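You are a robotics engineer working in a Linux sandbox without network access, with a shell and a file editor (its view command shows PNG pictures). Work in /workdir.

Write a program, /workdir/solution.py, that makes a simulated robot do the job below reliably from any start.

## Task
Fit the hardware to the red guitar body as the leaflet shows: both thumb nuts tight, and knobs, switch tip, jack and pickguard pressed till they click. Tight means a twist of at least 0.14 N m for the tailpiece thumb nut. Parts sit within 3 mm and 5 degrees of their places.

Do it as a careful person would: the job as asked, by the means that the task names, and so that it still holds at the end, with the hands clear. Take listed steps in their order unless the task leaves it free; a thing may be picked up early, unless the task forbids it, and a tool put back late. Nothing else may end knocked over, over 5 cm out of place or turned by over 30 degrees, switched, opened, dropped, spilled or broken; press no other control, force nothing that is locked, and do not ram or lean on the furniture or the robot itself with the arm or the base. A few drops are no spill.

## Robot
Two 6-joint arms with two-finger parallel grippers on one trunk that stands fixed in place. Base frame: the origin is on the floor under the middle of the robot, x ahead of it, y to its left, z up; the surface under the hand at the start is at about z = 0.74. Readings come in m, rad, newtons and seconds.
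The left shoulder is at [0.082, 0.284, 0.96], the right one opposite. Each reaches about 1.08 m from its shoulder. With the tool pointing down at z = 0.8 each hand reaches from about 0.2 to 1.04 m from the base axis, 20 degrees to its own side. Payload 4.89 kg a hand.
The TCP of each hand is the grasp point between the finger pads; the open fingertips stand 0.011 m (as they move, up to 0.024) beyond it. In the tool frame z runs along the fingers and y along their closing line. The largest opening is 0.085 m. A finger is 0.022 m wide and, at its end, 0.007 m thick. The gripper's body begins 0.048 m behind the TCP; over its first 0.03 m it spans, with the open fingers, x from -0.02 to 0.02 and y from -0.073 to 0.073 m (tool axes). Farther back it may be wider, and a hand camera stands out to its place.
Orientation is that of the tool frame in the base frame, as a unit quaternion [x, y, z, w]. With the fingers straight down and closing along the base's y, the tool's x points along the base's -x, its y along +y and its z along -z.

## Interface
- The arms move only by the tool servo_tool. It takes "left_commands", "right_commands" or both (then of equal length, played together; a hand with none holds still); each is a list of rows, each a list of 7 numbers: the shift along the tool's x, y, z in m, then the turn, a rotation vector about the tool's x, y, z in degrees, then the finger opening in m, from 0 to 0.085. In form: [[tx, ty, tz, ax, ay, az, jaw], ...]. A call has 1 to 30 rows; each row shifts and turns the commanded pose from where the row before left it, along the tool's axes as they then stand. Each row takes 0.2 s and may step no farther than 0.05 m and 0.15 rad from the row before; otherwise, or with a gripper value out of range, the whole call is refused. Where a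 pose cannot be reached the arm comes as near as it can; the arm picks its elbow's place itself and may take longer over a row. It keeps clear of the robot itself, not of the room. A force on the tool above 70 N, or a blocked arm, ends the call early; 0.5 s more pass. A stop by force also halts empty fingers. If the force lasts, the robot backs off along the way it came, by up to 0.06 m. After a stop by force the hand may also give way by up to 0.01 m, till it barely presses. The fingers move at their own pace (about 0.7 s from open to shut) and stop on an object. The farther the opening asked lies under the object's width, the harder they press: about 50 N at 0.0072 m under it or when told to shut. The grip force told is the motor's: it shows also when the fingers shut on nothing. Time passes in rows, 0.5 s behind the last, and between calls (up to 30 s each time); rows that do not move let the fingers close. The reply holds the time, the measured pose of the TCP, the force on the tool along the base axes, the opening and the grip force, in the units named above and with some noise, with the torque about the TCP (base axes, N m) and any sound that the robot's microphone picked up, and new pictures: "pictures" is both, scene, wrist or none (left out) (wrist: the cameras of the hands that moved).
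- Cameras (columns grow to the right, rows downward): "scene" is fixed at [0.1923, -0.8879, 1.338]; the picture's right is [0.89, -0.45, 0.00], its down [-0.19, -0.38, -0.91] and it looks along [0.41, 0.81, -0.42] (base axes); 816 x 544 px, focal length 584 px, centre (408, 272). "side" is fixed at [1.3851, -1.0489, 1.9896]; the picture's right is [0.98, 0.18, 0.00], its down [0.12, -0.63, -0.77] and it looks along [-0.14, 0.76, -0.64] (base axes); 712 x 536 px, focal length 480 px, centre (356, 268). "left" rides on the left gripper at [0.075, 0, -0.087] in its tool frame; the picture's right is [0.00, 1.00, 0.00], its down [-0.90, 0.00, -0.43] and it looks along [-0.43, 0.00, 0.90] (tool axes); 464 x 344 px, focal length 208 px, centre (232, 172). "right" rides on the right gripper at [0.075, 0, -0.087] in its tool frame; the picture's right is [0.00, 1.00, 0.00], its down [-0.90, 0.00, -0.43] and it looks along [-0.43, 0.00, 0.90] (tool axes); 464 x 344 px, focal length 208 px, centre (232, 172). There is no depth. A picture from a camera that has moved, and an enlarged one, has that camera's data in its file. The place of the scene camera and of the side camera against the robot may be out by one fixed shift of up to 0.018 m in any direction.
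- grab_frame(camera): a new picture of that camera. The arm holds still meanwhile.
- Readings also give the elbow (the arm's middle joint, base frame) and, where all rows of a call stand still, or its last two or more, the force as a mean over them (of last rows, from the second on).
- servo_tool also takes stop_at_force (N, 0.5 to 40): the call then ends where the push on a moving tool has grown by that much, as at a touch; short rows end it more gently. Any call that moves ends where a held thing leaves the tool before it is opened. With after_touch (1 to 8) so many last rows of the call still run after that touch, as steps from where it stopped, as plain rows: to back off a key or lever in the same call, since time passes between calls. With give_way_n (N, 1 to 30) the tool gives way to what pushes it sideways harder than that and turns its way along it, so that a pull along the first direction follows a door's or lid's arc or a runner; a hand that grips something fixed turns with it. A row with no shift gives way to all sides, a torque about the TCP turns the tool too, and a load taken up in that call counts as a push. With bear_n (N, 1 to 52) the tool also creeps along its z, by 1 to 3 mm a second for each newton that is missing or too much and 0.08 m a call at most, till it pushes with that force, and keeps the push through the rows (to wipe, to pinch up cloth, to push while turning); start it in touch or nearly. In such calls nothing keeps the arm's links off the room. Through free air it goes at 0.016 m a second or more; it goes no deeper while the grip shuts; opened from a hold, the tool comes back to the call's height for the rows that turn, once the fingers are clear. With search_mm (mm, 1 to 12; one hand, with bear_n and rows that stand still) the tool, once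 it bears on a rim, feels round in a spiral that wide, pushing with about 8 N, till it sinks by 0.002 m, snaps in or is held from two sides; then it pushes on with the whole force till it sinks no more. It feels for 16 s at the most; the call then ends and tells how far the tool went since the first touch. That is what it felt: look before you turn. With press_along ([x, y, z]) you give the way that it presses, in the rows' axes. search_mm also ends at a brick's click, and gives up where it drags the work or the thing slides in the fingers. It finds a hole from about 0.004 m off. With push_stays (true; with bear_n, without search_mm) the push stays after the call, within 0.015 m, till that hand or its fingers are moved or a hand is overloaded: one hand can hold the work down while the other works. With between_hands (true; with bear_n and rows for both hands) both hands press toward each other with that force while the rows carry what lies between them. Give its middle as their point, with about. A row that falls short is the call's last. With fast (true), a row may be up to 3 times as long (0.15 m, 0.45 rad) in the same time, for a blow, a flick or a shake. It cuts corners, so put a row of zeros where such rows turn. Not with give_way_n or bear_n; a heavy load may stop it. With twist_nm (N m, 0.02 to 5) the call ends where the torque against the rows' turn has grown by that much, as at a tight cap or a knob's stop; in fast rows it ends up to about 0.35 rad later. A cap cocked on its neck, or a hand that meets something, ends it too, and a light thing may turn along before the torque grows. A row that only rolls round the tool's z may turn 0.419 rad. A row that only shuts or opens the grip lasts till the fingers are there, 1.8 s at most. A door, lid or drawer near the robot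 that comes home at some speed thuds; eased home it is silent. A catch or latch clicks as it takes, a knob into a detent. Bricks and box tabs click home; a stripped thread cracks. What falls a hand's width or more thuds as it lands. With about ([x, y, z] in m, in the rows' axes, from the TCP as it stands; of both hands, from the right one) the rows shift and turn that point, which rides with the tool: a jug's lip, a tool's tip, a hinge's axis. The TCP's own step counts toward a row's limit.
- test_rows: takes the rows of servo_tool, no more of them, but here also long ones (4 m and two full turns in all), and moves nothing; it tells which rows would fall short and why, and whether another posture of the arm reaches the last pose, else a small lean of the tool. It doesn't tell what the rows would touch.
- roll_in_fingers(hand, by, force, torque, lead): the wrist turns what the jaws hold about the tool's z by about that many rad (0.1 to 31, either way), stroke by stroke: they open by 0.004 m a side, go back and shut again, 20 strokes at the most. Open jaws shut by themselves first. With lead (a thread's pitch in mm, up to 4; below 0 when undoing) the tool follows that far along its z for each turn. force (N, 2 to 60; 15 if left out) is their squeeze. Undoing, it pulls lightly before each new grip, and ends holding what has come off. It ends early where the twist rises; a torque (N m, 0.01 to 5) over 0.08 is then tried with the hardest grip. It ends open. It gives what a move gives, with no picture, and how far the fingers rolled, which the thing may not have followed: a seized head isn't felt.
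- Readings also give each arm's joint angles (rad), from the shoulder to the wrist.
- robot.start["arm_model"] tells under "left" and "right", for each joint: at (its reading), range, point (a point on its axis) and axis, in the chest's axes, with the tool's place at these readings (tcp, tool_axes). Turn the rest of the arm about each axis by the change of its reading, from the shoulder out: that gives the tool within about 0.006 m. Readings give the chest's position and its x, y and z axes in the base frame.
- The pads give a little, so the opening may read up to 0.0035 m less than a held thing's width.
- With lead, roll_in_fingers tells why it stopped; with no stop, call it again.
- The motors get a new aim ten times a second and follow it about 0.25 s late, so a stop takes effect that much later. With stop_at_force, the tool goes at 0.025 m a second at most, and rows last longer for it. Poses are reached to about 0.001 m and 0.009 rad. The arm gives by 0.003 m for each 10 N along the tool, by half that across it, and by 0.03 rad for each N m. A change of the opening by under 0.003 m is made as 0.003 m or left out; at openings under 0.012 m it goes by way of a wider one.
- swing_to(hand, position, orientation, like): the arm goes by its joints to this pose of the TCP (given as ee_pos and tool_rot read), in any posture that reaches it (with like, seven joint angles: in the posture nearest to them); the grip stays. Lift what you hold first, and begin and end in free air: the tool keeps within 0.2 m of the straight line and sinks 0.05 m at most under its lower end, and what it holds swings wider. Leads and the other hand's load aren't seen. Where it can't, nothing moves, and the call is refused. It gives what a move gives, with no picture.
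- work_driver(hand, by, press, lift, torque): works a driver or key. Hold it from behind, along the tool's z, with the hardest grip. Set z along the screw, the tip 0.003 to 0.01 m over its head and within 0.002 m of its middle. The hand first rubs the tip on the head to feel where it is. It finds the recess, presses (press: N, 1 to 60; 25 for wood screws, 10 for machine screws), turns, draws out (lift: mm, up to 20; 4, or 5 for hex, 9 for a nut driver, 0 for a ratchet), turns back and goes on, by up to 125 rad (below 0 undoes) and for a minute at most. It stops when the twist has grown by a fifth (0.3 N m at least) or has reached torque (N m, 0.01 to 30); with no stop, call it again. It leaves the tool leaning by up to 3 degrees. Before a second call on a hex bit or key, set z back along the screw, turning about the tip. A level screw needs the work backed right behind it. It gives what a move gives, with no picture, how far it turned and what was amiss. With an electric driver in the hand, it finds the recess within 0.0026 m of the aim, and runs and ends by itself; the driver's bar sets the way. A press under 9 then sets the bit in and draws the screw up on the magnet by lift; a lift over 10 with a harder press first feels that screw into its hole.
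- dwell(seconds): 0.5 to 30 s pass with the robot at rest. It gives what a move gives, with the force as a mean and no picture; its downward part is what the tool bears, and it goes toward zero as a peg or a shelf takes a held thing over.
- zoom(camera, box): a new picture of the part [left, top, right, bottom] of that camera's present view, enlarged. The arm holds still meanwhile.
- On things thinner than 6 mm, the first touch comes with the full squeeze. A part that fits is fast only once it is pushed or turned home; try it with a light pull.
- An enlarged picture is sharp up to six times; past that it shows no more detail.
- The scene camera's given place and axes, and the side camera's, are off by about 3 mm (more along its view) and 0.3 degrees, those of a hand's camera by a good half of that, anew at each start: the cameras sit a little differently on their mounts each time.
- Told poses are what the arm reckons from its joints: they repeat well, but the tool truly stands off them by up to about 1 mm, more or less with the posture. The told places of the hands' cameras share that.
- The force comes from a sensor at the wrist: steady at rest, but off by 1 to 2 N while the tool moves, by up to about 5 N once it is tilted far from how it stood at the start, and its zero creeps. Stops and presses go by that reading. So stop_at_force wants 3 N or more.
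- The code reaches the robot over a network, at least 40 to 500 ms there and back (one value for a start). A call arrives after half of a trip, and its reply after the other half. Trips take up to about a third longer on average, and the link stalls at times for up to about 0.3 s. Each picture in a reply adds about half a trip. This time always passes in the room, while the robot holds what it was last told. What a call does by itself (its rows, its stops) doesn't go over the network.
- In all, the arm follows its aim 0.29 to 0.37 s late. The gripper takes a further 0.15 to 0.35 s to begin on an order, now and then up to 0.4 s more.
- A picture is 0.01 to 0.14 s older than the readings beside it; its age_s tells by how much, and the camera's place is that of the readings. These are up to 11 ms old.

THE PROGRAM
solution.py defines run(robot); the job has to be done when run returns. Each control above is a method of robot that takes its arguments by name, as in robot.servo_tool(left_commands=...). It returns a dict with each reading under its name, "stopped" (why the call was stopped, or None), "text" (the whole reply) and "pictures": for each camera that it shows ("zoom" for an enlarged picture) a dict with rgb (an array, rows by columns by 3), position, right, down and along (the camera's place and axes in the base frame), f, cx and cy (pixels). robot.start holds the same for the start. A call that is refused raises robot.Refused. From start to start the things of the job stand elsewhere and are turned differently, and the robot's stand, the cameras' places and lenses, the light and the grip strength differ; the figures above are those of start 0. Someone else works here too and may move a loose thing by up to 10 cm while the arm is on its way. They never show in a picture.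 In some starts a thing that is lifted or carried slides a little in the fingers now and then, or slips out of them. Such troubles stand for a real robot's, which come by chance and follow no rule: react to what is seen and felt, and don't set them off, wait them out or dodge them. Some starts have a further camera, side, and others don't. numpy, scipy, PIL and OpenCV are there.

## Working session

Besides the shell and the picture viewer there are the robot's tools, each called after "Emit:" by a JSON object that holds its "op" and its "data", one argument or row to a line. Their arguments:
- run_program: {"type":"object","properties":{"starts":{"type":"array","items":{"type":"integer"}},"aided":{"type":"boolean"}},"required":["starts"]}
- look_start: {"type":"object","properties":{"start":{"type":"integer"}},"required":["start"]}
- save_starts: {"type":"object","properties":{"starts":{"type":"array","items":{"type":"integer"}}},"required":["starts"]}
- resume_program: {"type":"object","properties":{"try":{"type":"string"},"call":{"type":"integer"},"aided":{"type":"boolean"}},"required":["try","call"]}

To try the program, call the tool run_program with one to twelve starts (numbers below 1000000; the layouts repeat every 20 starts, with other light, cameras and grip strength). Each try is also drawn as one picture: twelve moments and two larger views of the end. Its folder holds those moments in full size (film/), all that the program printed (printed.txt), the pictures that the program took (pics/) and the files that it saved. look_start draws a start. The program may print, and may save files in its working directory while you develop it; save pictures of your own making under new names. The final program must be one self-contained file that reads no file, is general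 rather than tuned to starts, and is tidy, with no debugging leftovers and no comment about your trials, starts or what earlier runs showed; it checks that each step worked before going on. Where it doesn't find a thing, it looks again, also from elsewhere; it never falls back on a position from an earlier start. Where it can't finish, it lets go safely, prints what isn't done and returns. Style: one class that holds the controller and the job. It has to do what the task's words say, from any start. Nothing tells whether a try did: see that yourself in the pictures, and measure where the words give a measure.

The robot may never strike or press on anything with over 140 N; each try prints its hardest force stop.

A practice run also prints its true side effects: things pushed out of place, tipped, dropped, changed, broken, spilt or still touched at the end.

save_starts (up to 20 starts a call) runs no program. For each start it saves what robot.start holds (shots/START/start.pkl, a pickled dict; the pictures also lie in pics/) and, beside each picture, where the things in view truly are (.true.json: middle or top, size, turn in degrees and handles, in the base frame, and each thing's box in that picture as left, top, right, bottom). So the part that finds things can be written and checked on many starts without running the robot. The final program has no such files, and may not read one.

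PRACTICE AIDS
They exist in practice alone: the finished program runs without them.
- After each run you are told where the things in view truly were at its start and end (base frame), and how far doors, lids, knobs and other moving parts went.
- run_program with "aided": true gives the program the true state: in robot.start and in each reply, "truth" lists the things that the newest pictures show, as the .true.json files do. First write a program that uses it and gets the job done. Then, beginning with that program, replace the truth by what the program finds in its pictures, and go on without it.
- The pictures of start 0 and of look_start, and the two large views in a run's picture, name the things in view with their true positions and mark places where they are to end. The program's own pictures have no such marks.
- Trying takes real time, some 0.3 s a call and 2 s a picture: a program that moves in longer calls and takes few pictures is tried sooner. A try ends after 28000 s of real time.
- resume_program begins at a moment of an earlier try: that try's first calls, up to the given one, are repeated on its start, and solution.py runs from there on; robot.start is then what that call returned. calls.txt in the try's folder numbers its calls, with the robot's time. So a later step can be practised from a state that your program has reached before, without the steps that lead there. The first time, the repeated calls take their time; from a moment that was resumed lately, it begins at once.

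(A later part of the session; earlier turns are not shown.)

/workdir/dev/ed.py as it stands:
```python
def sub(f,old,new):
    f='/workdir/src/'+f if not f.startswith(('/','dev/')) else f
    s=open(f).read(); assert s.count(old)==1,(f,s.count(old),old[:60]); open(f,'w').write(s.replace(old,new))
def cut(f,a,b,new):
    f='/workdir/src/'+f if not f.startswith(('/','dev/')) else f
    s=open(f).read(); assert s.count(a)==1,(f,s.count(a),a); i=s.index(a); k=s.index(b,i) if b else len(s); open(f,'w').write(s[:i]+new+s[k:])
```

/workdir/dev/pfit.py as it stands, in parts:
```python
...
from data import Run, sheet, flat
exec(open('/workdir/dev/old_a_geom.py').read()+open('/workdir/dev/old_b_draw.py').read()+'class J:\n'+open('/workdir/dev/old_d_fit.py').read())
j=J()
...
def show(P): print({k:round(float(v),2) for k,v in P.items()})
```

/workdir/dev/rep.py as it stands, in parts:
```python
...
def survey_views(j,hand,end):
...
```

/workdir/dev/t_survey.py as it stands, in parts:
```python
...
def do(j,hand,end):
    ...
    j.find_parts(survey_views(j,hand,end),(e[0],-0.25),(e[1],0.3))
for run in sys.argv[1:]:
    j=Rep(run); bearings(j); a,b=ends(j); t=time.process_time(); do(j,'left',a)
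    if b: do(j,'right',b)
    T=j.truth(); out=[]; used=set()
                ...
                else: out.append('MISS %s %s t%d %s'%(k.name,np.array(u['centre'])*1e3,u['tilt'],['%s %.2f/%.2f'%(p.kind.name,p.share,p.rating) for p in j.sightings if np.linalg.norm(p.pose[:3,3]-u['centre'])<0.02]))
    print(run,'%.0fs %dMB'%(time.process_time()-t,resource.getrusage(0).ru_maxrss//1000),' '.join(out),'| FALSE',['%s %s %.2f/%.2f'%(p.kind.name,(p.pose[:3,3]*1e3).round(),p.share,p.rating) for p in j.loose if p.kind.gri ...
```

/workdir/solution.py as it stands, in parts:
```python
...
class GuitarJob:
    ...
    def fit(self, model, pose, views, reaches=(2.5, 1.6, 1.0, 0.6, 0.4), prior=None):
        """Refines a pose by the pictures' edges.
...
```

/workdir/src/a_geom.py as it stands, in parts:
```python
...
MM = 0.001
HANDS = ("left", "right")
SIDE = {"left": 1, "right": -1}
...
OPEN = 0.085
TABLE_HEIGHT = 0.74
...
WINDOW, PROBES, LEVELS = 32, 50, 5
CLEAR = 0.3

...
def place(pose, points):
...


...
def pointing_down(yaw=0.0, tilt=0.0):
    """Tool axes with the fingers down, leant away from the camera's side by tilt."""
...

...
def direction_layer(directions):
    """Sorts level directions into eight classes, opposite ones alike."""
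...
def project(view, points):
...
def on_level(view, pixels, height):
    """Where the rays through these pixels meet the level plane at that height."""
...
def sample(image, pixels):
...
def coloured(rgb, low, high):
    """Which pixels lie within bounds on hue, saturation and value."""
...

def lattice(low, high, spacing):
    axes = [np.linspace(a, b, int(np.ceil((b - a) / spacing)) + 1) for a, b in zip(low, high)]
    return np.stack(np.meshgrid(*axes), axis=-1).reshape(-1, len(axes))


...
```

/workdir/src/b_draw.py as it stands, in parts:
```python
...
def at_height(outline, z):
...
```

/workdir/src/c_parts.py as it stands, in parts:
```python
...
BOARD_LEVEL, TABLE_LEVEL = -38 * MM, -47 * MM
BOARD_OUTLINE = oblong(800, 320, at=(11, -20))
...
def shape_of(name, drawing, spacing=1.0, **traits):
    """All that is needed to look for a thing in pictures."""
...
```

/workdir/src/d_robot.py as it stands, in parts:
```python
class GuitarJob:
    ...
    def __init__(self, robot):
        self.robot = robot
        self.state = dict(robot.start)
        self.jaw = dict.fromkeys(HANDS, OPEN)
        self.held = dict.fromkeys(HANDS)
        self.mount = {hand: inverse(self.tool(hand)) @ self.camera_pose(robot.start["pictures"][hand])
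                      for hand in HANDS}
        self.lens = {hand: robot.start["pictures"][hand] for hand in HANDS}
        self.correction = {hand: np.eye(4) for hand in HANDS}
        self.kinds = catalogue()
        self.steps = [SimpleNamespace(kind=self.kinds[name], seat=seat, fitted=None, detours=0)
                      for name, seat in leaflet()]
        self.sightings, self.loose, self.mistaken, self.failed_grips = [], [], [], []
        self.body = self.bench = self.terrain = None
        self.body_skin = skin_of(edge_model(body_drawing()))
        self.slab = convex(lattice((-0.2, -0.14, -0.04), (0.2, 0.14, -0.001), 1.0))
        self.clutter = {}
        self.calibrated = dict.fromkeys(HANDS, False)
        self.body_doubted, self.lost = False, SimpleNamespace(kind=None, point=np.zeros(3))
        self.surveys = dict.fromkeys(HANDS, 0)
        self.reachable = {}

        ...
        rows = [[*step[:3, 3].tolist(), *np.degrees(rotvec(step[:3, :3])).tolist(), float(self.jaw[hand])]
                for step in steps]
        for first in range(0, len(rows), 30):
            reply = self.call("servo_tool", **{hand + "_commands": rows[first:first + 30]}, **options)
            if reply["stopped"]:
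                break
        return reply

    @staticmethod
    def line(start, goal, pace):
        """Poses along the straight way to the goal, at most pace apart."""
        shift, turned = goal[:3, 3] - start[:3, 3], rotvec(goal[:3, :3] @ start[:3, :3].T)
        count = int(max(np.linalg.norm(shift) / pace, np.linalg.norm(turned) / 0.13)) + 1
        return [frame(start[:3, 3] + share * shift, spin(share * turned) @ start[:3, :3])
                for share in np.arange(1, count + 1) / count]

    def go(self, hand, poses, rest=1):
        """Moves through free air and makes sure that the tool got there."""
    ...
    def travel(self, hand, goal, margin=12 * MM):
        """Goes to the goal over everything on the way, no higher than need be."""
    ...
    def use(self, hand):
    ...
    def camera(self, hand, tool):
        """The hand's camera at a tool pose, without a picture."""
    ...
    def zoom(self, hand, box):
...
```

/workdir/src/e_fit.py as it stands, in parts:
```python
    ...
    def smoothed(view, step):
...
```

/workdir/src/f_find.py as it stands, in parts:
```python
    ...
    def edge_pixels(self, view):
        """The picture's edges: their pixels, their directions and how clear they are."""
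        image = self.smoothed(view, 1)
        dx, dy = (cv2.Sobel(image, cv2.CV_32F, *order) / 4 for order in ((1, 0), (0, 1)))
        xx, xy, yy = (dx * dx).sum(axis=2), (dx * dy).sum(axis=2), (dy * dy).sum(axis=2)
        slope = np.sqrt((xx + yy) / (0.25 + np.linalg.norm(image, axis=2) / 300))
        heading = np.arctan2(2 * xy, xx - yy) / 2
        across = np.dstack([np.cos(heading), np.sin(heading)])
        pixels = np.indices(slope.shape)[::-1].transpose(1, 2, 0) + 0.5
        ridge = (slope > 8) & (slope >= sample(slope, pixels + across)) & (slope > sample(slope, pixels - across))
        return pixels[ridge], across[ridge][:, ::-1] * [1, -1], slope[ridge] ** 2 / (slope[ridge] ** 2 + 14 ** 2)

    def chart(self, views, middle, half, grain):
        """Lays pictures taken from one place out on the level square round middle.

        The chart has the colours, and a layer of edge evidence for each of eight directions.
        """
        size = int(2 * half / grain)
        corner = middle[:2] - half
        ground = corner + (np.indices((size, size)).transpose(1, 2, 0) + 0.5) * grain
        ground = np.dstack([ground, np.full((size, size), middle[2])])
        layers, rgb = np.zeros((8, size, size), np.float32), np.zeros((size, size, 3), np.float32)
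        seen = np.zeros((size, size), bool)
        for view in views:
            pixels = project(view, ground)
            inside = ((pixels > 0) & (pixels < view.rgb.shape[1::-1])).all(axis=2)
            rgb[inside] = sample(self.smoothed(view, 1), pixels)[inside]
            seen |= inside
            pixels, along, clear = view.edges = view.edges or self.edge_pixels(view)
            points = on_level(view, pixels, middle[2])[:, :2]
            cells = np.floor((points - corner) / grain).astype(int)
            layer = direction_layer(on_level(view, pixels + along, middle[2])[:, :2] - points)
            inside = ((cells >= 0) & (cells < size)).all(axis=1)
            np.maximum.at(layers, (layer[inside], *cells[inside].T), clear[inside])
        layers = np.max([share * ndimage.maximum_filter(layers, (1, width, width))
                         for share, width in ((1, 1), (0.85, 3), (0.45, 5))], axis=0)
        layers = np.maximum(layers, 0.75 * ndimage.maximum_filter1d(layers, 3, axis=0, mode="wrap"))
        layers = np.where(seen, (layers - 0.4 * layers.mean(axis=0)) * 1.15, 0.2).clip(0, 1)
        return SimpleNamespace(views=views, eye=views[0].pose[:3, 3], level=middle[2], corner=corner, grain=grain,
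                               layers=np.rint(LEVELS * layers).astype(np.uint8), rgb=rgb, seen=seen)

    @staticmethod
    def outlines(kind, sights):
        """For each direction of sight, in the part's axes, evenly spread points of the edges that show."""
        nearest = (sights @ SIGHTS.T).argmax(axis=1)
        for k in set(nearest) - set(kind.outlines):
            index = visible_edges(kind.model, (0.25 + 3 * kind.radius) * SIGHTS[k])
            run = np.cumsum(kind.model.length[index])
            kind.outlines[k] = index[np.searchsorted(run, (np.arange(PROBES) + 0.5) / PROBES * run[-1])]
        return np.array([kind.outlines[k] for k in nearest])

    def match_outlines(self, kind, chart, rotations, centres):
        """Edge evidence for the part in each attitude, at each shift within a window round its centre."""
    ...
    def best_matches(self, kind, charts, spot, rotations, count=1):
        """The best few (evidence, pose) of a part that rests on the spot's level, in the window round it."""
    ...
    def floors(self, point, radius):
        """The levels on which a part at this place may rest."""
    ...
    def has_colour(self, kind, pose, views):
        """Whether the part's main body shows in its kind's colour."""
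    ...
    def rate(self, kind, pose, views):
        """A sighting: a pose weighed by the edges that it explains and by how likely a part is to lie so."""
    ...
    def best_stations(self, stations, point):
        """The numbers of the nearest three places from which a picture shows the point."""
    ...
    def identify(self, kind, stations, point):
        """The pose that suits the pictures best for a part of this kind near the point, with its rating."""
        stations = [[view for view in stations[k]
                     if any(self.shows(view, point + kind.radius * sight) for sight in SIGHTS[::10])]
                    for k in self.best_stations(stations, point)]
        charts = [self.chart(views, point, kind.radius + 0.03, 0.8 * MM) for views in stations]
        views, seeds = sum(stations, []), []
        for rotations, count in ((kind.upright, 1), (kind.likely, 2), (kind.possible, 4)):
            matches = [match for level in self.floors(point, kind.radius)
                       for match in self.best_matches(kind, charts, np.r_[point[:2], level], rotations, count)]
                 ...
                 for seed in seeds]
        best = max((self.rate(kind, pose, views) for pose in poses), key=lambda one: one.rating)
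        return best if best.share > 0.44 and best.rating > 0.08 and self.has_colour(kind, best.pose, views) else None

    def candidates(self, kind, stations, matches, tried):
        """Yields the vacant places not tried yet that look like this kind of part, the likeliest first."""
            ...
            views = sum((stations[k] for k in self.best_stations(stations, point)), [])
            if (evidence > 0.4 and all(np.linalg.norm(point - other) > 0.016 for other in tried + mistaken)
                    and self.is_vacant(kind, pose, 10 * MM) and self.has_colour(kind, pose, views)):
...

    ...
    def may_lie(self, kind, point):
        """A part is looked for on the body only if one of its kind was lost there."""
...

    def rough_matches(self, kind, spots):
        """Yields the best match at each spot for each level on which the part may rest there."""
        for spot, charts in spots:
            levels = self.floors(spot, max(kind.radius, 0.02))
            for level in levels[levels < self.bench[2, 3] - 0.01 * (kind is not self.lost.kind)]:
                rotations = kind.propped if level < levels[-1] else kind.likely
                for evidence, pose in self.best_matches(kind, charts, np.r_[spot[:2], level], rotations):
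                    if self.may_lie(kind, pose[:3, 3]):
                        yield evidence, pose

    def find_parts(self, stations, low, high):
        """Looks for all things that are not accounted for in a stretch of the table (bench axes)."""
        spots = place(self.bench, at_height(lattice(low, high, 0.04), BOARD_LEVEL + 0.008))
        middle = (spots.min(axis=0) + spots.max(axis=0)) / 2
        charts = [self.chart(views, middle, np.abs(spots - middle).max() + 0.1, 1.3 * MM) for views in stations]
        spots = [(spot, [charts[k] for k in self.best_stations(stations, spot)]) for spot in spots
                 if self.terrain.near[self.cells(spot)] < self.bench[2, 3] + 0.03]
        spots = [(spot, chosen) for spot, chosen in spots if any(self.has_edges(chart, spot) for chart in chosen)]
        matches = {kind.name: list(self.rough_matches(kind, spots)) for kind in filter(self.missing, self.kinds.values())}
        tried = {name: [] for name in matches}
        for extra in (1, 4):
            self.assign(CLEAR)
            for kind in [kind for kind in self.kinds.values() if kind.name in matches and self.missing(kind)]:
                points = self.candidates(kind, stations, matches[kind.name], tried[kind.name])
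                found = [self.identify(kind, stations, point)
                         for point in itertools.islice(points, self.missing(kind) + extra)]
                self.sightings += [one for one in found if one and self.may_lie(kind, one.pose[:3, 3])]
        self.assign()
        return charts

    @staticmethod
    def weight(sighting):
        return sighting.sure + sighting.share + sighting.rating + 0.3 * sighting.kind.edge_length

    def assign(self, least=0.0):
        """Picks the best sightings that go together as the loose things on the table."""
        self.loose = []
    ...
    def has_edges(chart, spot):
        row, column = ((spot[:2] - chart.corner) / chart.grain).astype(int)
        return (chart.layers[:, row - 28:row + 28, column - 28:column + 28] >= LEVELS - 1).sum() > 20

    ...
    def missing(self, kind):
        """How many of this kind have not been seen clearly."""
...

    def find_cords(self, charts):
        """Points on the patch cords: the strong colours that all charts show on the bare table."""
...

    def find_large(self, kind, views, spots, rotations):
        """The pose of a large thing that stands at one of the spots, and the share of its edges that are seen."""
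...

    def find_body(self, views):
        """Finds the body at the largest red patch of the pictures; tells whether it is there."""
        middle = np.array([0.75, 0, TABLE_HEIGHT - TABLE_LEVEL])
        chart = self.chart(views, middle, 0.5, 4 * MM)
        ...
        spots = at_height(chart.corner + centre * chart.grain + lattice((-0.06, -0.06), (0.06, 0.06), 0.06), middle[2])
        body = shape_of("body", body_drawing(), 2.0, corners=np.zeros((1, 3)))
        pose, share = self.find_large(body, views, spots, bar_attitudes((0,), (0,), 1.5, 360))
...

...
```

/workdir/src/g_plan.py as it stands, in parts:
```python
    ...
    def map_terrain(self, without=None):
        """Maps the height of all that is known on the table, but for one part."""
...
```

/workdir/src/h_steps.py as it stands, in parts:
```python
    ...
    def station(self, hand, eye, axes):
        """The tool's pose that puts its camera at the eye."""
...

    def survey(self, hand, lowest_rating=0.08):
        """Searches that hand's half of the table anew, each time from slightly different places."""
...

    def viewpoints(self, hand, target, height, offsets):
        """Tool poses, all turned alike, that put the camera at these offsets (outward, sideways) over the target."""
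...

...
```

```bash
cd /workdir && python3 - <<'E'
exec(open('/workdir/dev/ed.py').read())
F='f_find.py'
cut(F,"    def chart(self","    @staticmethod\n    def outlines(",'''    def chart(self, views, middle, half, grain):
        """Lays the edges of pictures taken from one place out on the level square round middle.

        The chart has a layer of edge evidence for each of eight directions.
        """
        size, corner = int(2 * half / grain), middle[:2] - half
        layers, seen = np.zeros((8, size, size), np.uint8), np.zeros((size, size), np.uint8)
        for view in views:
            border = np.array([(0, 0), (1, 0), (1, 1), (0, 1)]) * view.rgb.shape[1::-1]
            outline = ((on_level(view, border, middle[2])[:, :2] - corner) / grain).clip(-9999, 9999)
            cv2.fillPoly(seen, [outline[:, ::-1].astype(np.int32)], 1)
            pixels, along, clear = view.edges = view.edges or self.edge_pixels(view)
            points = on_level(view, pixels, middle[2])[:, :2]
            cells = np.floor((points - corner) / grain).astype(int)
            layer = direction_layer(on_level(view, pixels + along, middle[2])[:, :2] - points)
            inside = ((cells >= 0) & (cells < size)).all(axis=1)
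            np.maximum.at(layers, (layer[inside], *cells[inside].T), (255 * clear[inside]).astype(np.uint8))
        for layer in layers:
            layer[:] = np.max([share * cv2.dilate(layer, np.ones((width, width), np.uint8))
                               for share, width in ((1, 1), (0.85, 3), (0.45, 5))], axis=0)
        layers = np.maximum(layers, ndimage.maximum_filter1d(layers, 3, axis=0, mode="wrap") // 4 * 3)
        busy = 0.4 * layers.mean(axis=0)
        for layer in layers:
            layer[:] = np.rint(LEVELS * np.where(seen, (layer - busy) / 222, 0.2).clip(0, 1))
        return SimpleNamespace(eye=views[0].pose[:3, 3], level=middle[2], corner=corner, grain=grain, layers=layers)

    def colour_map(self, views, ground):
        """The colours that pictures show at a grid of points, and which of the points they show."""
        rgb, seen = np.zeros(ground.shape, np.float32), np.zeros(ground.shape[:2], bool)
        for view in views:
            pixels = project(view, ground)
            inside = ((pixels > 0) & (pixels < view.rgb.shape[1::-1])).all(axis=2)
            rgb[inside] = sample(self.smoothed(view, 1), pixels)[inside]
            seen |= inside
        return rgb, seen

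    def erase_known(self, view):
        """Drops the picture's edges that belong to things already found, so that they mislead no more."""
        known = np.zeros(view.rgb.shape[:2], np.uint8)

        def outline(points):
            return project(view, points).clip(-9999, 9999).astype(np.int32)

        for points in [self.clutter["stand"][::7]] + [place(part.pose, part.kind.corners) for part in self.loose]:
            cv2.fillConvexPoly(known, cv2.convexHull(outline(points)), 1)
        cv2.polylines(known, [outline(place(self.bench, at_height(BOARD_OUTLINE, BOARD_LEVEL / MM) * MM))], True, 1)
        known = cv2.dilate(known | cord_coloured(view.rgb), np.ones((5, 5), np.uint8))
        edges = view.edges or self.edge_pixels(view)
        view.edges = tuple(column[known[tuple(edges[0].astype(int).T[::-1])] == 0] for column in edges)

''')
cut(F,"        best = max((self.rate(kind, pose, views) for pose in poses)","    def candidates(",'''        poses.append(self.fit(kind.model, seeds[0], views, (2.5, 1.5, 0.9, 0.6),
                              (seeds[0], np.eye(3), (6, 6, 1, 0.2, 0.2, 10))))
        rated = [self.rate(kind, pose, views) for pose in poses]
        rated[-1].rating += 0.04
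        best = max(rated, key=lambda one: one.rating)
        return best if best.share > 0.42 and best.rating > 0.04 and self.has_colour(kind, best.pose, views) else None

''')
cut(F,"    def rough_matches(","    @staticmethod\n    def weight(",'''    def rough_matches(self, kind, spots):
        """Yields the best match at each spot for each level on which the part may rest there."""
        for spot, charts in spots:
            levels = self.floors(spot, max(kind.radius, 0.02))
            for level in levels[levels < self.bench[2, 3] - 0.01 * (1 if kind is not self.lost.kind else -1)]:
                rotations = kind.propped if level < levels[-1] else kind.likely
                for evidence, pose in self.best_matches(kind, charts, np.r_[spot[:2], level], rotations):
                    if self.may_lie(kind, pose[:3, 3]):
                        yield evidence, pose

    def busy_spots(self, stations, spots):
        """Pairs each of the spots at which edges show with the charts that show it best."""
        charts = [self.chart(views, np.r_[views[0].pose[:2, 3] + (0.15, 0), spots[0, 2]], 0.42, 1.3 * MM)
                  for views in stations]
        paired = [(spot, [charts[k] for k in self.best_stations(stations, spot)]) for spot in spots
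                  if self.terrain.near[self.cells(spot)] < self.bench[2, 3] + 0.03]
        return [(spot, chosen) for spot, chosen in paired if any(self.has_edges(chart, spot) for chart in chosen)]

    def find_parts(self, stations, spots):
        """Looks round the spots for all things that are not accounted for, the plain cases first."""
        tried = {name: [] for name in self.kinds}
        for extra in (1, 3, 8):
            self.assign(CLEAR)
            kinds = [kind for kind in self.kinds.values() if self.missing(kind) and (kind.grips or extra < 8)]
            if extra > 1:
                for view in sum(stations, []):
                    self.erase_known(view)
            busy = self.busy_spots(stations, spots) if kinds else []
            for kind in kinds:
                points = self.candidates(kind, stations, list(self.rough_matches(kind, busy)), tried[kind.name])
                found = [self.identify(kind, stations, point)
                         for point in itertools.islice(points, self.missing(kind) + extra)]
                self.sightings += [one for one in found if one and self.may_lie(kind, one.pose[:3, 3])]
        self.assign()

''')
sub(F,"(evidence > 0.4 and all(","(evidence > 0.33 and all(")
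sub(F,"chart.layers[:, row - 28:row + 28, column - 28:column + 28]","chart.layers[:, max(row - 28, 0):row + 28, max(column - 28, 0):column + 28]")
cut(F,"    def find_cords(","    def find_large(",'''    def find_cords(self, stations, spots):
        """Points on the patch cords: the strong colours that all stations show on the bare table."""
        ground = level_grid(spots.min(axis=0) - 0.1, spots.max(axis=0) + 0.1, 2 * MM,
                            self.bench[2, 3] + TABLE_LEVEL + 5 * MM)
        colours, seen = zip(*[self.colour_map(views, ground) for views in stations])
        votes = sum(ndimage.binary_dilation(cord_coloured(rgb)) for rgb in colours)
        points = ground[votes >= np.maximum(np.sum(seen, axis=0), 2)]
        return points[self.terrain.far[self.cells(points)] < points[:, 2] + 0.003]

''')
cut(F,"        middle = np.array([0.75, 0, TABLE_HEIGHT","        body = shape_of(",'''        ground = level_grid((0.3, -0.5), (1.25, 0.5), 4 * MM, TABLE_HEIGHT - TABLE_LEVEL)
        rgb = self.colour_map(views, ground)[0]
        red = coloured(rgb, (0, 0.6, 0.3), (14, 1, 1)) | coloured(rgb, (345, 0.6, 0.3), (360, 1, 1))
        labels, count = ndimage.label(ndimage.binary_opening(red, iterations=3))
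        if not count:
            return False
        centre = ground[labels == 1 + np.bincount(labels[labels > 0] - 1).argmax()].mean(axis=0)
        spots = centre + lattice((-0.06, -0.06, 0), (0.06, 0.06, 0), 0.06)
''')
sub(F,"        image = self.smoothed(view, 1)\n        dx, dy","        image = self.smoothed(view, 1).astype(np.float32)\n        dx, dy")
sub('a_geom.py',"def lattice(low",'''def cord_coloured(rgb):
    """Strong colours other than the browns of the table and the amber of the knobs."""
    return coloured(rgb, (0, 0.55, 0.2), (8, 1, 1)) | coloured(rgb, (44, 0.55, 0.2), (360, 1, 1))


def level_grid(low, high, spacing, height):
    return np.dstack(np.meshgrid(np.arange(low[0], high[0], spacing), np.arange(low[1], high[1], spacing), height))


def lattice(low''')
sub('a_geom.py',"CLEAR = 0.3","CLEAR = 0.26")
H='h_steps.py'
cut(H,"    def survey(self","    def viewpoints(",'''    def side_of(self, point):
        return HANDS[int(point[1] < self.bench[1, 3])]

    def scan(self, hand):
        """Pictures of that hand's half of the table from four stations, a little different ones each time."""
        self.use(hand)
        self.jaw[hand] = OPEN
        shift = 0.03 * np.sin(np.array([2.4, -1.1]) * self.scans[hand])
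        self.scans[hand] += 1
        width, height = self.camera(hand, np.eye(4)).size
        stations = []
        for out, ahead, tilt in ((0.19, -0.17, 0), (0.19, -0.07, 9), (0.33, -0.07, 9), (0.33, -0.17, 0)):
            eye = self.bench[:3, 3] + (ahead + shift[1], out * SIDE[hand] + shift[0], 0.32)
            self.travel(hand, self.station(hand, eye, pointing_down(0, tilt)), 0.03)
            stations.append([self.zoom(hand, np.array([u, v, u + 0.345, v + 0.345]) * [width, height, width, height])
                             for u, v in itertools.product((0, 0.3275, 0.655), (0, 0.26))])
        return stations

    def survey(self, *hands):
        """Searches these hands' halves of the table anew."""
        self.search({hand: self.scan(hand) for hand in hands})

    def search(self, stations):
        spots = self.bench[:3, 3] + lattice((-0.26, -0.54, BOARD_LEVEL + 0.008), (0.3, 0.54, BOARD_LEVEL + 0.008), 0.04)
        halves = {hand: spots[(spots[:, 1] - self.bench[1, 3]) * SIDE[hand] > -0.03] for hand in stations}
        self.sightings = [one for one in self.sightings if self.side_of(one.pose[:3, 3]) not in stations]
        self.find_parts(sum(stations.values(), []), np.unique(np.vstack(list(halves.values())), axis=0))
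        for hand in stations:
            self.clutter[hand] = self.find_cords(stations[hand], halves[hand])
        self.map_terrain()

''')
sub('d_robot.py',"self.surveys = dict","self.scans = dict")
cut('dev/t_survey.py',"def do(","for run in",'')
sub('dev/t_survey.py',"""do(j,'left',a)
    if b: do(j,'right',b)""","""j.search({h:survey_views(j,h,e) for h,e in zip(HANDS,(a,b)) if e})""")
sub('dev/t_survey.py',"'plugs',sum(not p.kind.grips for p in j.loose),","'plugs',sum(not p.kind.grips for p in j.loose),[len(v) for v in j.clutter.values()],")
E
export OMP_NUM_THREADS=1 OPENBLAS_NUM_THREADS=1; (python3 dev/t_survey.py 011_start{100,101,102,103,104,105} > /tmp/a.txt 2>&1 &  python3 dev/t_survey.py 011_start{106,108,109,110,111,112} > /tmp/b.txt 2>&1; wait); cat /tmp/a.txt /tmp/b.txt
```

```text
Still running in the background as job /tmp/bash_jobs.1000/e1f470a2323a (pid 4028).
```

```bash
cd /workdir; ls; wc -l src/*.py dev/*.py; cat /tmp/bash_jobs.1000/e1f470a2323a/rc 2>/dev/null; cat /tmp/a.txt | tail -80; echo ------; cat /tmp/b.txt | tail -80
```

```text
__pycache__
dev
mk.sh
pics
runs
shots
solution.py
src
start0
view
   169 src/a_geom.py
   151 src/b_draw.py
   235 src/c_parts.py
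   213 src/d_robot.py
    90 src/e_fit.py
   314 src/f_find.py
   246 src/g_plan.py
   373 src/h_steps.py
    83 src/i_job.py
    52 dev/base.py
    37 dev/collect.py
    40 dev/collect2.py
    40 dev/data.py
    64 dev/devbase.py
     6 dev/ed.py
    28 dev/fitbody.py
    65 dev/fitfing.py
    68 dev/fitparts.py
    27 dev/guard0.py
    45 dev/guard1.py
     4 dev/lib.py
   110 dev/m0.py
    13 dev/offl.py
   124 dev/old_a_geom.py
   114 dev/old_b_draw.py
    90 dev/old_d_fit.py
    34 dev/p1.py
    50 dev/pfit.py
    57 dev/rep.py
    11 dev/see.py
    15 dev/t_survey.py
    13 dev/truth.py
    39 dev/vis.py
    43 dev/x1.py
     6 dev/x2.py
  3069 total
0
011_start100 86s 422MB 0.34 0.60 0.56 0.38 0.41 0.29 0.39 0.47 0.44 0.37 0.34 0.40 0.50 | FALSE [] plugs 7 [13932, 1435, 1686]
011_start101 101s 422MB 0.32 0.45 0.25 0.38 0.25 0.35 0.51 0.49 0.38 0.43 0.37 0.34 0.70 | FALSE [] plugs 7 [13932, 1093, 1340]
011_start102 110s 422MB 0.49 0.51 0.36 0.26 MISS thumb nut [542. 162. 750.] t90 ['switch tip 0.56/0.22'] 0.39 | FALSE ['switch tip [541. 158. 746.] 0.56/0.22', 'pickguard [917.  13. 763.] 0.51/0.08'] plugs 4 [13932, 1105]
011_start103 86s 423MB 0.45 0.47 0.52 0.31 0.40 0.11 0.40 0.56 0.34 0.41 0.39 0.47 0.52 | FALSE [] plugs 7 [13932, 1047, 1432]
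011_start104 107s 423MB 0.42 0.52 0.44 0.22 0.43 0.32 | FALSE ['pickguard [923.  -2. 764.] 0.56/0.12', 'control plate [515. -53. 754.] 0.48/0.09'] plugs 4 [13932, 1227]
011_start105 86s 423MB 0.64 0.62 0.39 0.27 0.55 0.14 0.57 0.57 0.33 0.35 0.26 0.64 0.60 | FALSE [] plugs 7 [13932, 1223, 1489]
------
011_start106 84s 422MB 0.39 0.54 0.51 0.28 0.39 0.37 0.40 0.61 0.37 0.29 0.38 0.42 0.30 | FALSE [] plugs 7 [13932, 1185, 1233]
011_start108 104s 422MB 0.61 0.61 0.38 0.25 0.34 0.29 0.51 0.62 0.33 0.39 0.39 0.48 0.61 | FALSE [] plugs 7 [13932, 1214, 1386]
011_start109 82s 425MB 0.37 0.43 0.31 0.34 0.29 0.30 0.38 0.43 0.27 0.33 0.32 0.30 0.62 | FALSE [] plugs 7 [13932, 1130, 1403]
011_start110 83s 425MB 0.49 0.62 0.47 0.45 0.29 0.36 0.45 0.45 0.48 0.34 0.41 0.51 0.41 | FALSE [] plugs 7 [13932, 1144, 1528]
011_start111 102s 425MB 0.44 0.60 0.52 0.22 0.27 0.42 0.41 0.42 0.30 0.33 0.30 0.47 0.64 | FALSE [] plugs 7 [13932, 1197, 1632]
011_start112 82s 425MB 0.63 0.60 0.48 0.36 0.46 0.42 0.43 0.56 0.29 0.37 0.29 0.60(TILT switch tip 66/90) 0.57 | FALSE [] plugs 7 [13932, 1168, 1109]
```

```bash
cd /workdir; cat src/a_geom.py src/b_draw.py
```

```text
"""Fits the hardware to the guitar body in the order of the leaflet.

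Every part and the body have an edge model that is fitted to zoomed pictures
of the hand cameras. A part that lies badly is first set down upright. Each
part is measured again in the fingers, lowered onto its place under force
control, and checked by eye before the next one is taken.

Lengths are metres, except in the drawings of the parts, which are millimetres.
Poses are 4 x 4 matrices.
"""
import itertools
from types import SimpleNamespace

import cv2
import numpy as np
from scipy import ndimage
from scipy.spatial import ConvexHull, cKDTree
from scipy.spatial.transform import Rotation

MM = 0.001
HANDS = ("left", "right")
SIDE = {"left": 1, "right": -1}
UP = np.array([0.0, 0.0, 1.0])
OPEN = 0.085
TABLE_HEIGHT = 0.74
UPRIGHT_REACH = 0.88
MAP_CORNER, MAP_SIZE = np.array([0.3, -0.8]), np.array([1000, 1600])
DETOUR = 6
WINDOW, PROBES, LEVELS = 32, 50, 5
CLEAR = 0.26


# ---------------------------------------------------------------- geometry

def frame(position=(0, 0, 0), rotation=None):
    pose = np.eye(4)
    pose[:3, 3] = position
    if rotation is not None:
        pose[:3, :3] = rotation
    return pose


def spin(vector):
    return cv2.Rodrigues(np.array(vector, float))[0]


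def rotvec(rotation):
    return Rotation.from_matrix(rotation).as_rotvec()


def turn(axis, degrees):
    return spin(np.radians(degrees) * np.eye(3)["xyz".index(axis)])


def place(pose, points):
    return np.asarray(points) @ pose[:3, :3].T + pose[:3, 3]


def inverse(pose):
    return frame(-pose[:3, :3].T @ pose[:3, 3], pose[:3, :3].T)


def shifted(pose, shift):
    return frame(pose[:3, 3] + shift, pose[:3, :3])


def unit(vectors):
    vectors = np.asarray(vectors, float)
    return vectors / np.maximum(np.linalg.norm(vectors, axis=-1, keepdims=True), 1e-12)


def angle(a, b):
    return np.degrees(np.arccos(np.clip(unit(a) @ unit(b), -1, 1)))


def aligning(a, b):
    """The smallest rotation that takes direction a to direction b."""
    axis = np.cross(a, b)
    if np.linalg.norm(axis) < 1e-9:
        axis = np.cross(a, [0.6, 0.7, 0.4])
    return spin(unit(axis) * np.radians(angle(a, b)))


def pointing_down(yaw=0.0, tilt=0.0):
    """Tool axes with the fingers down, leant away from the camera's side by tilt."""
    return turn("z", yaw) @ turn("y", 180 - tilt)


def sphere_points(count):
    k = np.arange(count) + 0.5
    z, around = 1 - 2 * k / count, k * np.pi * (3 - np.sqrt(5))
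    return np.c_[np.sqrt(1 - z * z) * np.cos(around), np.sqrt(1 - z * z) * np.sin(around), z]


SIGHTS = sphere_points(200)


def direction_layer(directions):
    """Sorts level directions into eight classes, opposite ones alike."""
    return np.rint(np.arctan2(directions[..., 1], directions[..., 0]) * 8 / np.pi).astype(int) % 8


def project(view, points):
    local = place(inverse(view.pose), points)
    return view.f * local[..., :2] / np.maximum(local[..., 2:], 1e-3) + view.centre


def on_level(view, pixels, height):
    """Where the rays through these pixels meet the level plane at that height."""
    local = (np.asarray(pixels, float) - view.centre) / view.f
    rays = local @ view.pose[:3, :2].T + view.pose[:3, 2]
    return view.pose[:3, 3] + rays * (height - view.pose[2, 3]) / np.minimum(rays[..., 2:], -1e-3)


def sample(image, pixels):
    pixels = (pixels - 0.5).astype(np.float32)
    return cv2.remap(image, pixels[..., 0], pixels[..., 1], cv2.INTER_LINEAR,
                     borderMode=cv2.BORDER_REPLICATE).astype(np.float32)


def coloured(rgb, low, high):
    """Which pixels lie within bounds on hue, saturation and value."""
    hsv = cv2.cvtColor(rgb.astype(np.float32) / 255.01, cv2.COLOR_RGB2HSV)
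    return ((hsv >= low) & (hsv <= high)).all(axis=2)


def cord_coloured(rgb):
    """Strong colours other than the browns of the table and the amber of the knobs."""
    return coloured(rgb, (0, 0.55, 0.2), (8, 1, 1)) | coloured(rgb, (44, 0.55, 0.2), (360, 1, 1))


def level_grid(low, high, spacing, height):
    return np.dstack(np.meshgrid(np.arange(low[0], high[0], spacing), np.arange(low[1], high[1], spacing), height))


def lattice(low, high, spacing):
    axes = [np.linspace(a, b, int(np.ceil((b - a) / spacing)) + 1) for a, b in zip(low, high)]
    return np.stack(np.meshgrid(*axes), axis=-1).reshape(-1, len(axes))


def box_skin(low, high, spacing):
    grid = lattice(low, high, spacing)
    return grid[(np.isclose(grid, low) | np.isclose(grid, high)).any(axis=1)]


def convex(corners):
    centre = (corners.min(axis=0) + corners.max(axis=0)) / 2
    return SimpleNamespace(corners=corners, centre=centre, radius=np.linalg.norm(corners - centre, axis=1).max(),
                           planes=np.unique(ConvexHull(corners).equations.round(7), axis=0))


def moved(pose, shape):
    normals = shape.planes[:, :3] @ pose[:3, :3].T
    return SimpleNamespace(centre=place(pose, shape.centre), radius=shape.radius,
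                           planes=np.c_[normals, shape.planes[:, 3] - normals @ pose[:3, 3]])


def hidden(points, eye, shape, margin=0.0):
    """Which points a convex shape, grown by margin, hides from the eye."""
    rays, offset = unit(points - eye), shape.centre - eye
    result = offset @ offset - (rays @ offset) ** 2 < (shape.radius + 2 * abs(margin)) ** 2
    normals, levels = shape.planes[:, :3], shape.planes[:, 3] - margin
    start = points[result] @ normals.T + levels
    rate = normals @ eye + levels - start
    cut = -start / np.where(np.abs(rate) < 1e-12, 1e-12, rate)
    enter = np.where(rate < 0, cut, 0.0).max(axis=1)
    leave = np.where(rate > -1e-12, cut, 1.0).min(axis=1)
    result[result] = np.maximum(enter, 0) < np.minimum(leave, 1)
    return result


# ---------------------------------------------------------------- drawing tools

def circle(diameter, at=(0, 0), sides=None):
    sides = sides or (32 if diameter > 10 else 16)
    around = np.arange(sides) * 2 * np.pi / sides
    return np.c_[np.cos(around), np.sin(around)] * diameter / 2 + at


def oblong(length, width, radius=0.0, at=(0, 0)):
    corners = np.array([[1, 1], [-1, 1], [-1, -1], [1, -1]]) * [length / 2 - radius, width / 2 - radius]
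    if not radius:
        return corners + at
    steps = 6 if length > 95 else 3
    arcs = [(k + np.linspace(0, 1, steps + 1)) * np.pi / 2 for k in range(4)]
    return np.vstack([c + radius * np.c_[np.cos(a), np.sin(a)] for c, a in zip(corners, arcs)]) + at


def at_height(outline, z):
    return np.c_[outline, np.full(len(outline), float(z))]


def solid(*levels, sharp=None):
    """A body through outlines given as (z, outline) from below; sharp lists the rims that show."""
    rings = [at_height(outline, z) for z, outline in levels]
    ahead = [np.roll(ring, -1, axis=0) for ring in rings]
    walls = [unit(np.cross(ahead[i] - rings[i], rings[i + 1] - rings[i])) for i in range(len(rings) - 1)]
    faces = [np.tile(-UP, (len(rings[0]), 1))] + walls + [np.tile(UP, (len(rings[0]), 1))]
    sharp = (0, len(rings) - 1) if sharp is None else sharp
    edges = [(ring, ahead[i], faces[i], faces[i + 1], np.full(len(ring), i in sharp))
             for i, ring in enumerate(rings)]
    for i, wall in enumerate(walls):
        before = np.roll(wall, 1, axis=0)
        edges.append((rings[i], rings[i + 1], before, wall, (before * wall).sum(axis=1) < 0.6))
    return SimpleNamespace(edges=edges, corners=np.vstack(rings))


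def block(outline, low, high, sharp=None):
    return solid((low, outline), (high, outline), sharp=sharp)


def rod(diameter, low, high, at=(0, 0), sides=None, sharp=None):
    return block(circle(diameter, at, sides), low, high, sharp)


def lathed(*levels, sharp=None):
    """A round body through (z, diameter) pairs."""
    return solid(*[(z, circle(diameter, sides=32)) for z, diameter in levels], sharp=sharp)


def mark(outline, z, facing=1):
    """An outline that shows on a flat face, as the mouth of a hole does."""
    ring = at_height(outline, z)
    normal = np.tile(facing * UP, (len(ring), 1))
    edges = [(ring, np.roll(ring, -1, axis=0), normal, normal, np.ones(len(ring), bool))]
    return SimpleNamespace(edges=edges, corners=None)


def pocket(outline, sides=None):
    """The rim of a cavity in the face z = 0, or its first few sides."""
    ring = at_height(outline, 0)
    ahead = np.roll(ring, -1, axis=0)
    edge = (ring, ahead, np.tile(UP, (len(ring), 1)), unit(np.cross(UP, ahead - ring)), np.ones(len(ring), bool))
    return SimpleNamespace(edges=[tuple(column[:sides] for column in edge)], corners=None)


def placed(piece, rotation, shift=(0, 0, 0)):
    pose = frame(shift, rotation)
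    edges = [(place(pose, start), place(pose, end), first @ rotation.T, second @ rotation.T, crease)
             for start, end, first, second, crease in piece.edges]
    return SimpleNamespace(edges=edges, corners=None if piece.corners is None else place(pose, piece.corners))


def edge_model(pieces, spacing=1.0):
    """Points along all edges of a drawing, each with its direction, its two faces and the length it counts for."""
    columns = []
    for owner, piece in enumerate(pieces):
        weight = 2.5 if piece.corners is None and len(piece.edges[0][0]) <= 16 else 1
        for start, end, first, second, crease in piece.edges:
            length = np.linalg.norm(end - start, axis=1)
            count = np.ceil(length / spacing - 0.2).astype(int).clip(1)
            k = np.repeat(np.arange(len(start)), count)
            share = np.concatenate([(np.arange(n) + 0.5) / n for n in count])[:, None]
            columns.append(((start[k] + share * (end - start)[k]) * MM, unit(end - start)[k], first[k],
                            second[k], crease[k], weight * (length / count)[k] * MM, np.full(len(k), owner)))
    names = ("points", "tangents", "first", "second", "crease", "length", "owner")
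    model = SimpleNamespace(**{n: np.concatenate(c) for n, c in zip(names, zip(*columns))})
    model.solids = {i: convex(p.corners * MM) for i, p in enumerate(pieces) if p.corners is not None}
    return model


def visible_edges(model, eye, blockers=()):
    """Indices of the model's points that show as edges from the eye (model axes)."""
    sight = unit(eye - model.points)
    first, second = (sight * model.first).sum(axis=1), (sight * model.second).sum(axis=1)
    shows = ((first > 0) != (second > 0)) | (model.crease & (np.minimum(first, second) > 0.15))
    shows &= np.abs((sight * model.tangents).sum(axis=1)) < 0.97
    index = np.flatnonzero(shows)
    for owner, shape in model.solids.items():
        index = index[(model.owner[index] == owner) | ~hidden(model.points[index], eye, shape, -0.15 * MM)]
    for shape in blockers:
        index = index[~hidden(model.points[index], eye, shape, 0.5 * MM)]
    return index


def skin_of(model, spacing=1.5 * MM):
    """Points all over the surface of a model's solids."""
    points = [model.points[np.isin(model.owner, list(model.solids))][::2]]
    for shape in model.solids.values():
        low, high = shape.corners.min(axis=0), shape.corners.max(axis=0)
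        grid = lattice(low + 0.2 * MM, high - 0.2 * MM, spacing)
        depth = (grid @ shape.planes[:, :3].T + shape.planes[:, 3]).max(axis=1)
        points.append(grid[(depth <= 0) & (depth > -spacing)])
    return np.vstack(points)


# ---------------------------------------------------------------- the hand

def fingertip_reach(opening):
    """How far the fingertips stand beyond the TCP."""
    return np.sqrt(0.057 ** 2 - (opening / 2 - 0.006) ** 2) - 0.0331


def hand_boxes(opening):
    """The hand as boxes (low corner, high corner) in tool axes; the first four are the fingers."""
    inner, tip = opening / 2 / MM, fingertip_reach(opening) / MM
    halves = [((-11, inner, tip - 37.5), (11, inner + 7, tip)),
              ((-8, inner + 7, tip - 37.5), (8, inner + 13.5, tip - 6)),
              ((-20, inner, tip - 62), (20, inner + 33, tip - 37))]
    boxes = [np.sort(np.array(half) * [1, sign, 1], axis=0) for half in halves for sign in (1, -1)]
    wide = 64 + inner / 4
    boxes += [((-20, -wide, -86), (20, wide, -48)), ((-56, -45, -135), (38, 45, -86)),
              ((38, -16, -135), (100, 16, -84)), ((-46, -46, -240), (46, 46, -135))]
    return np.array(boxes, float) * MM


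def hand_points(opening):
    """Points on the fingers' lower ends, close together, and on the rest of the hand, farther apart."""
    boxes = hand_boxes(opening)
    fingers = [box_skin(np.maximum(low, high - [1, 1, 0.021]), high, 3.6 * MM) for low, high in boxes[:4]]
    return np.vstack(fingers), np.vstack([box_skin(low, high, 14 * MM) for low, high in boxes[4:]])


def pad_drawing():
    """The two finger pads at the largest opening, in tool axes."""
    arc = np.linspace(0, np.pi / 2, 5)
    corner = np.c_[6.3 + 4.65 * np.cos(arc), 5.95 + 4.65 * np.sin(arc)]
    profile = np.vstack([[(10.95, -26.7)], corner, corner[::-1] * [-1, 1], [(-10.95, -26.7)]])
    pad = solid((42.7, profile), (44.3, profile), (49.4, profile), sharp=(1, 2))
    return [placed(pad, np.array([[1.0, 0, 0], [0, 0, sign], [0, 1, 0]])) for sign in (1, -1)]
```

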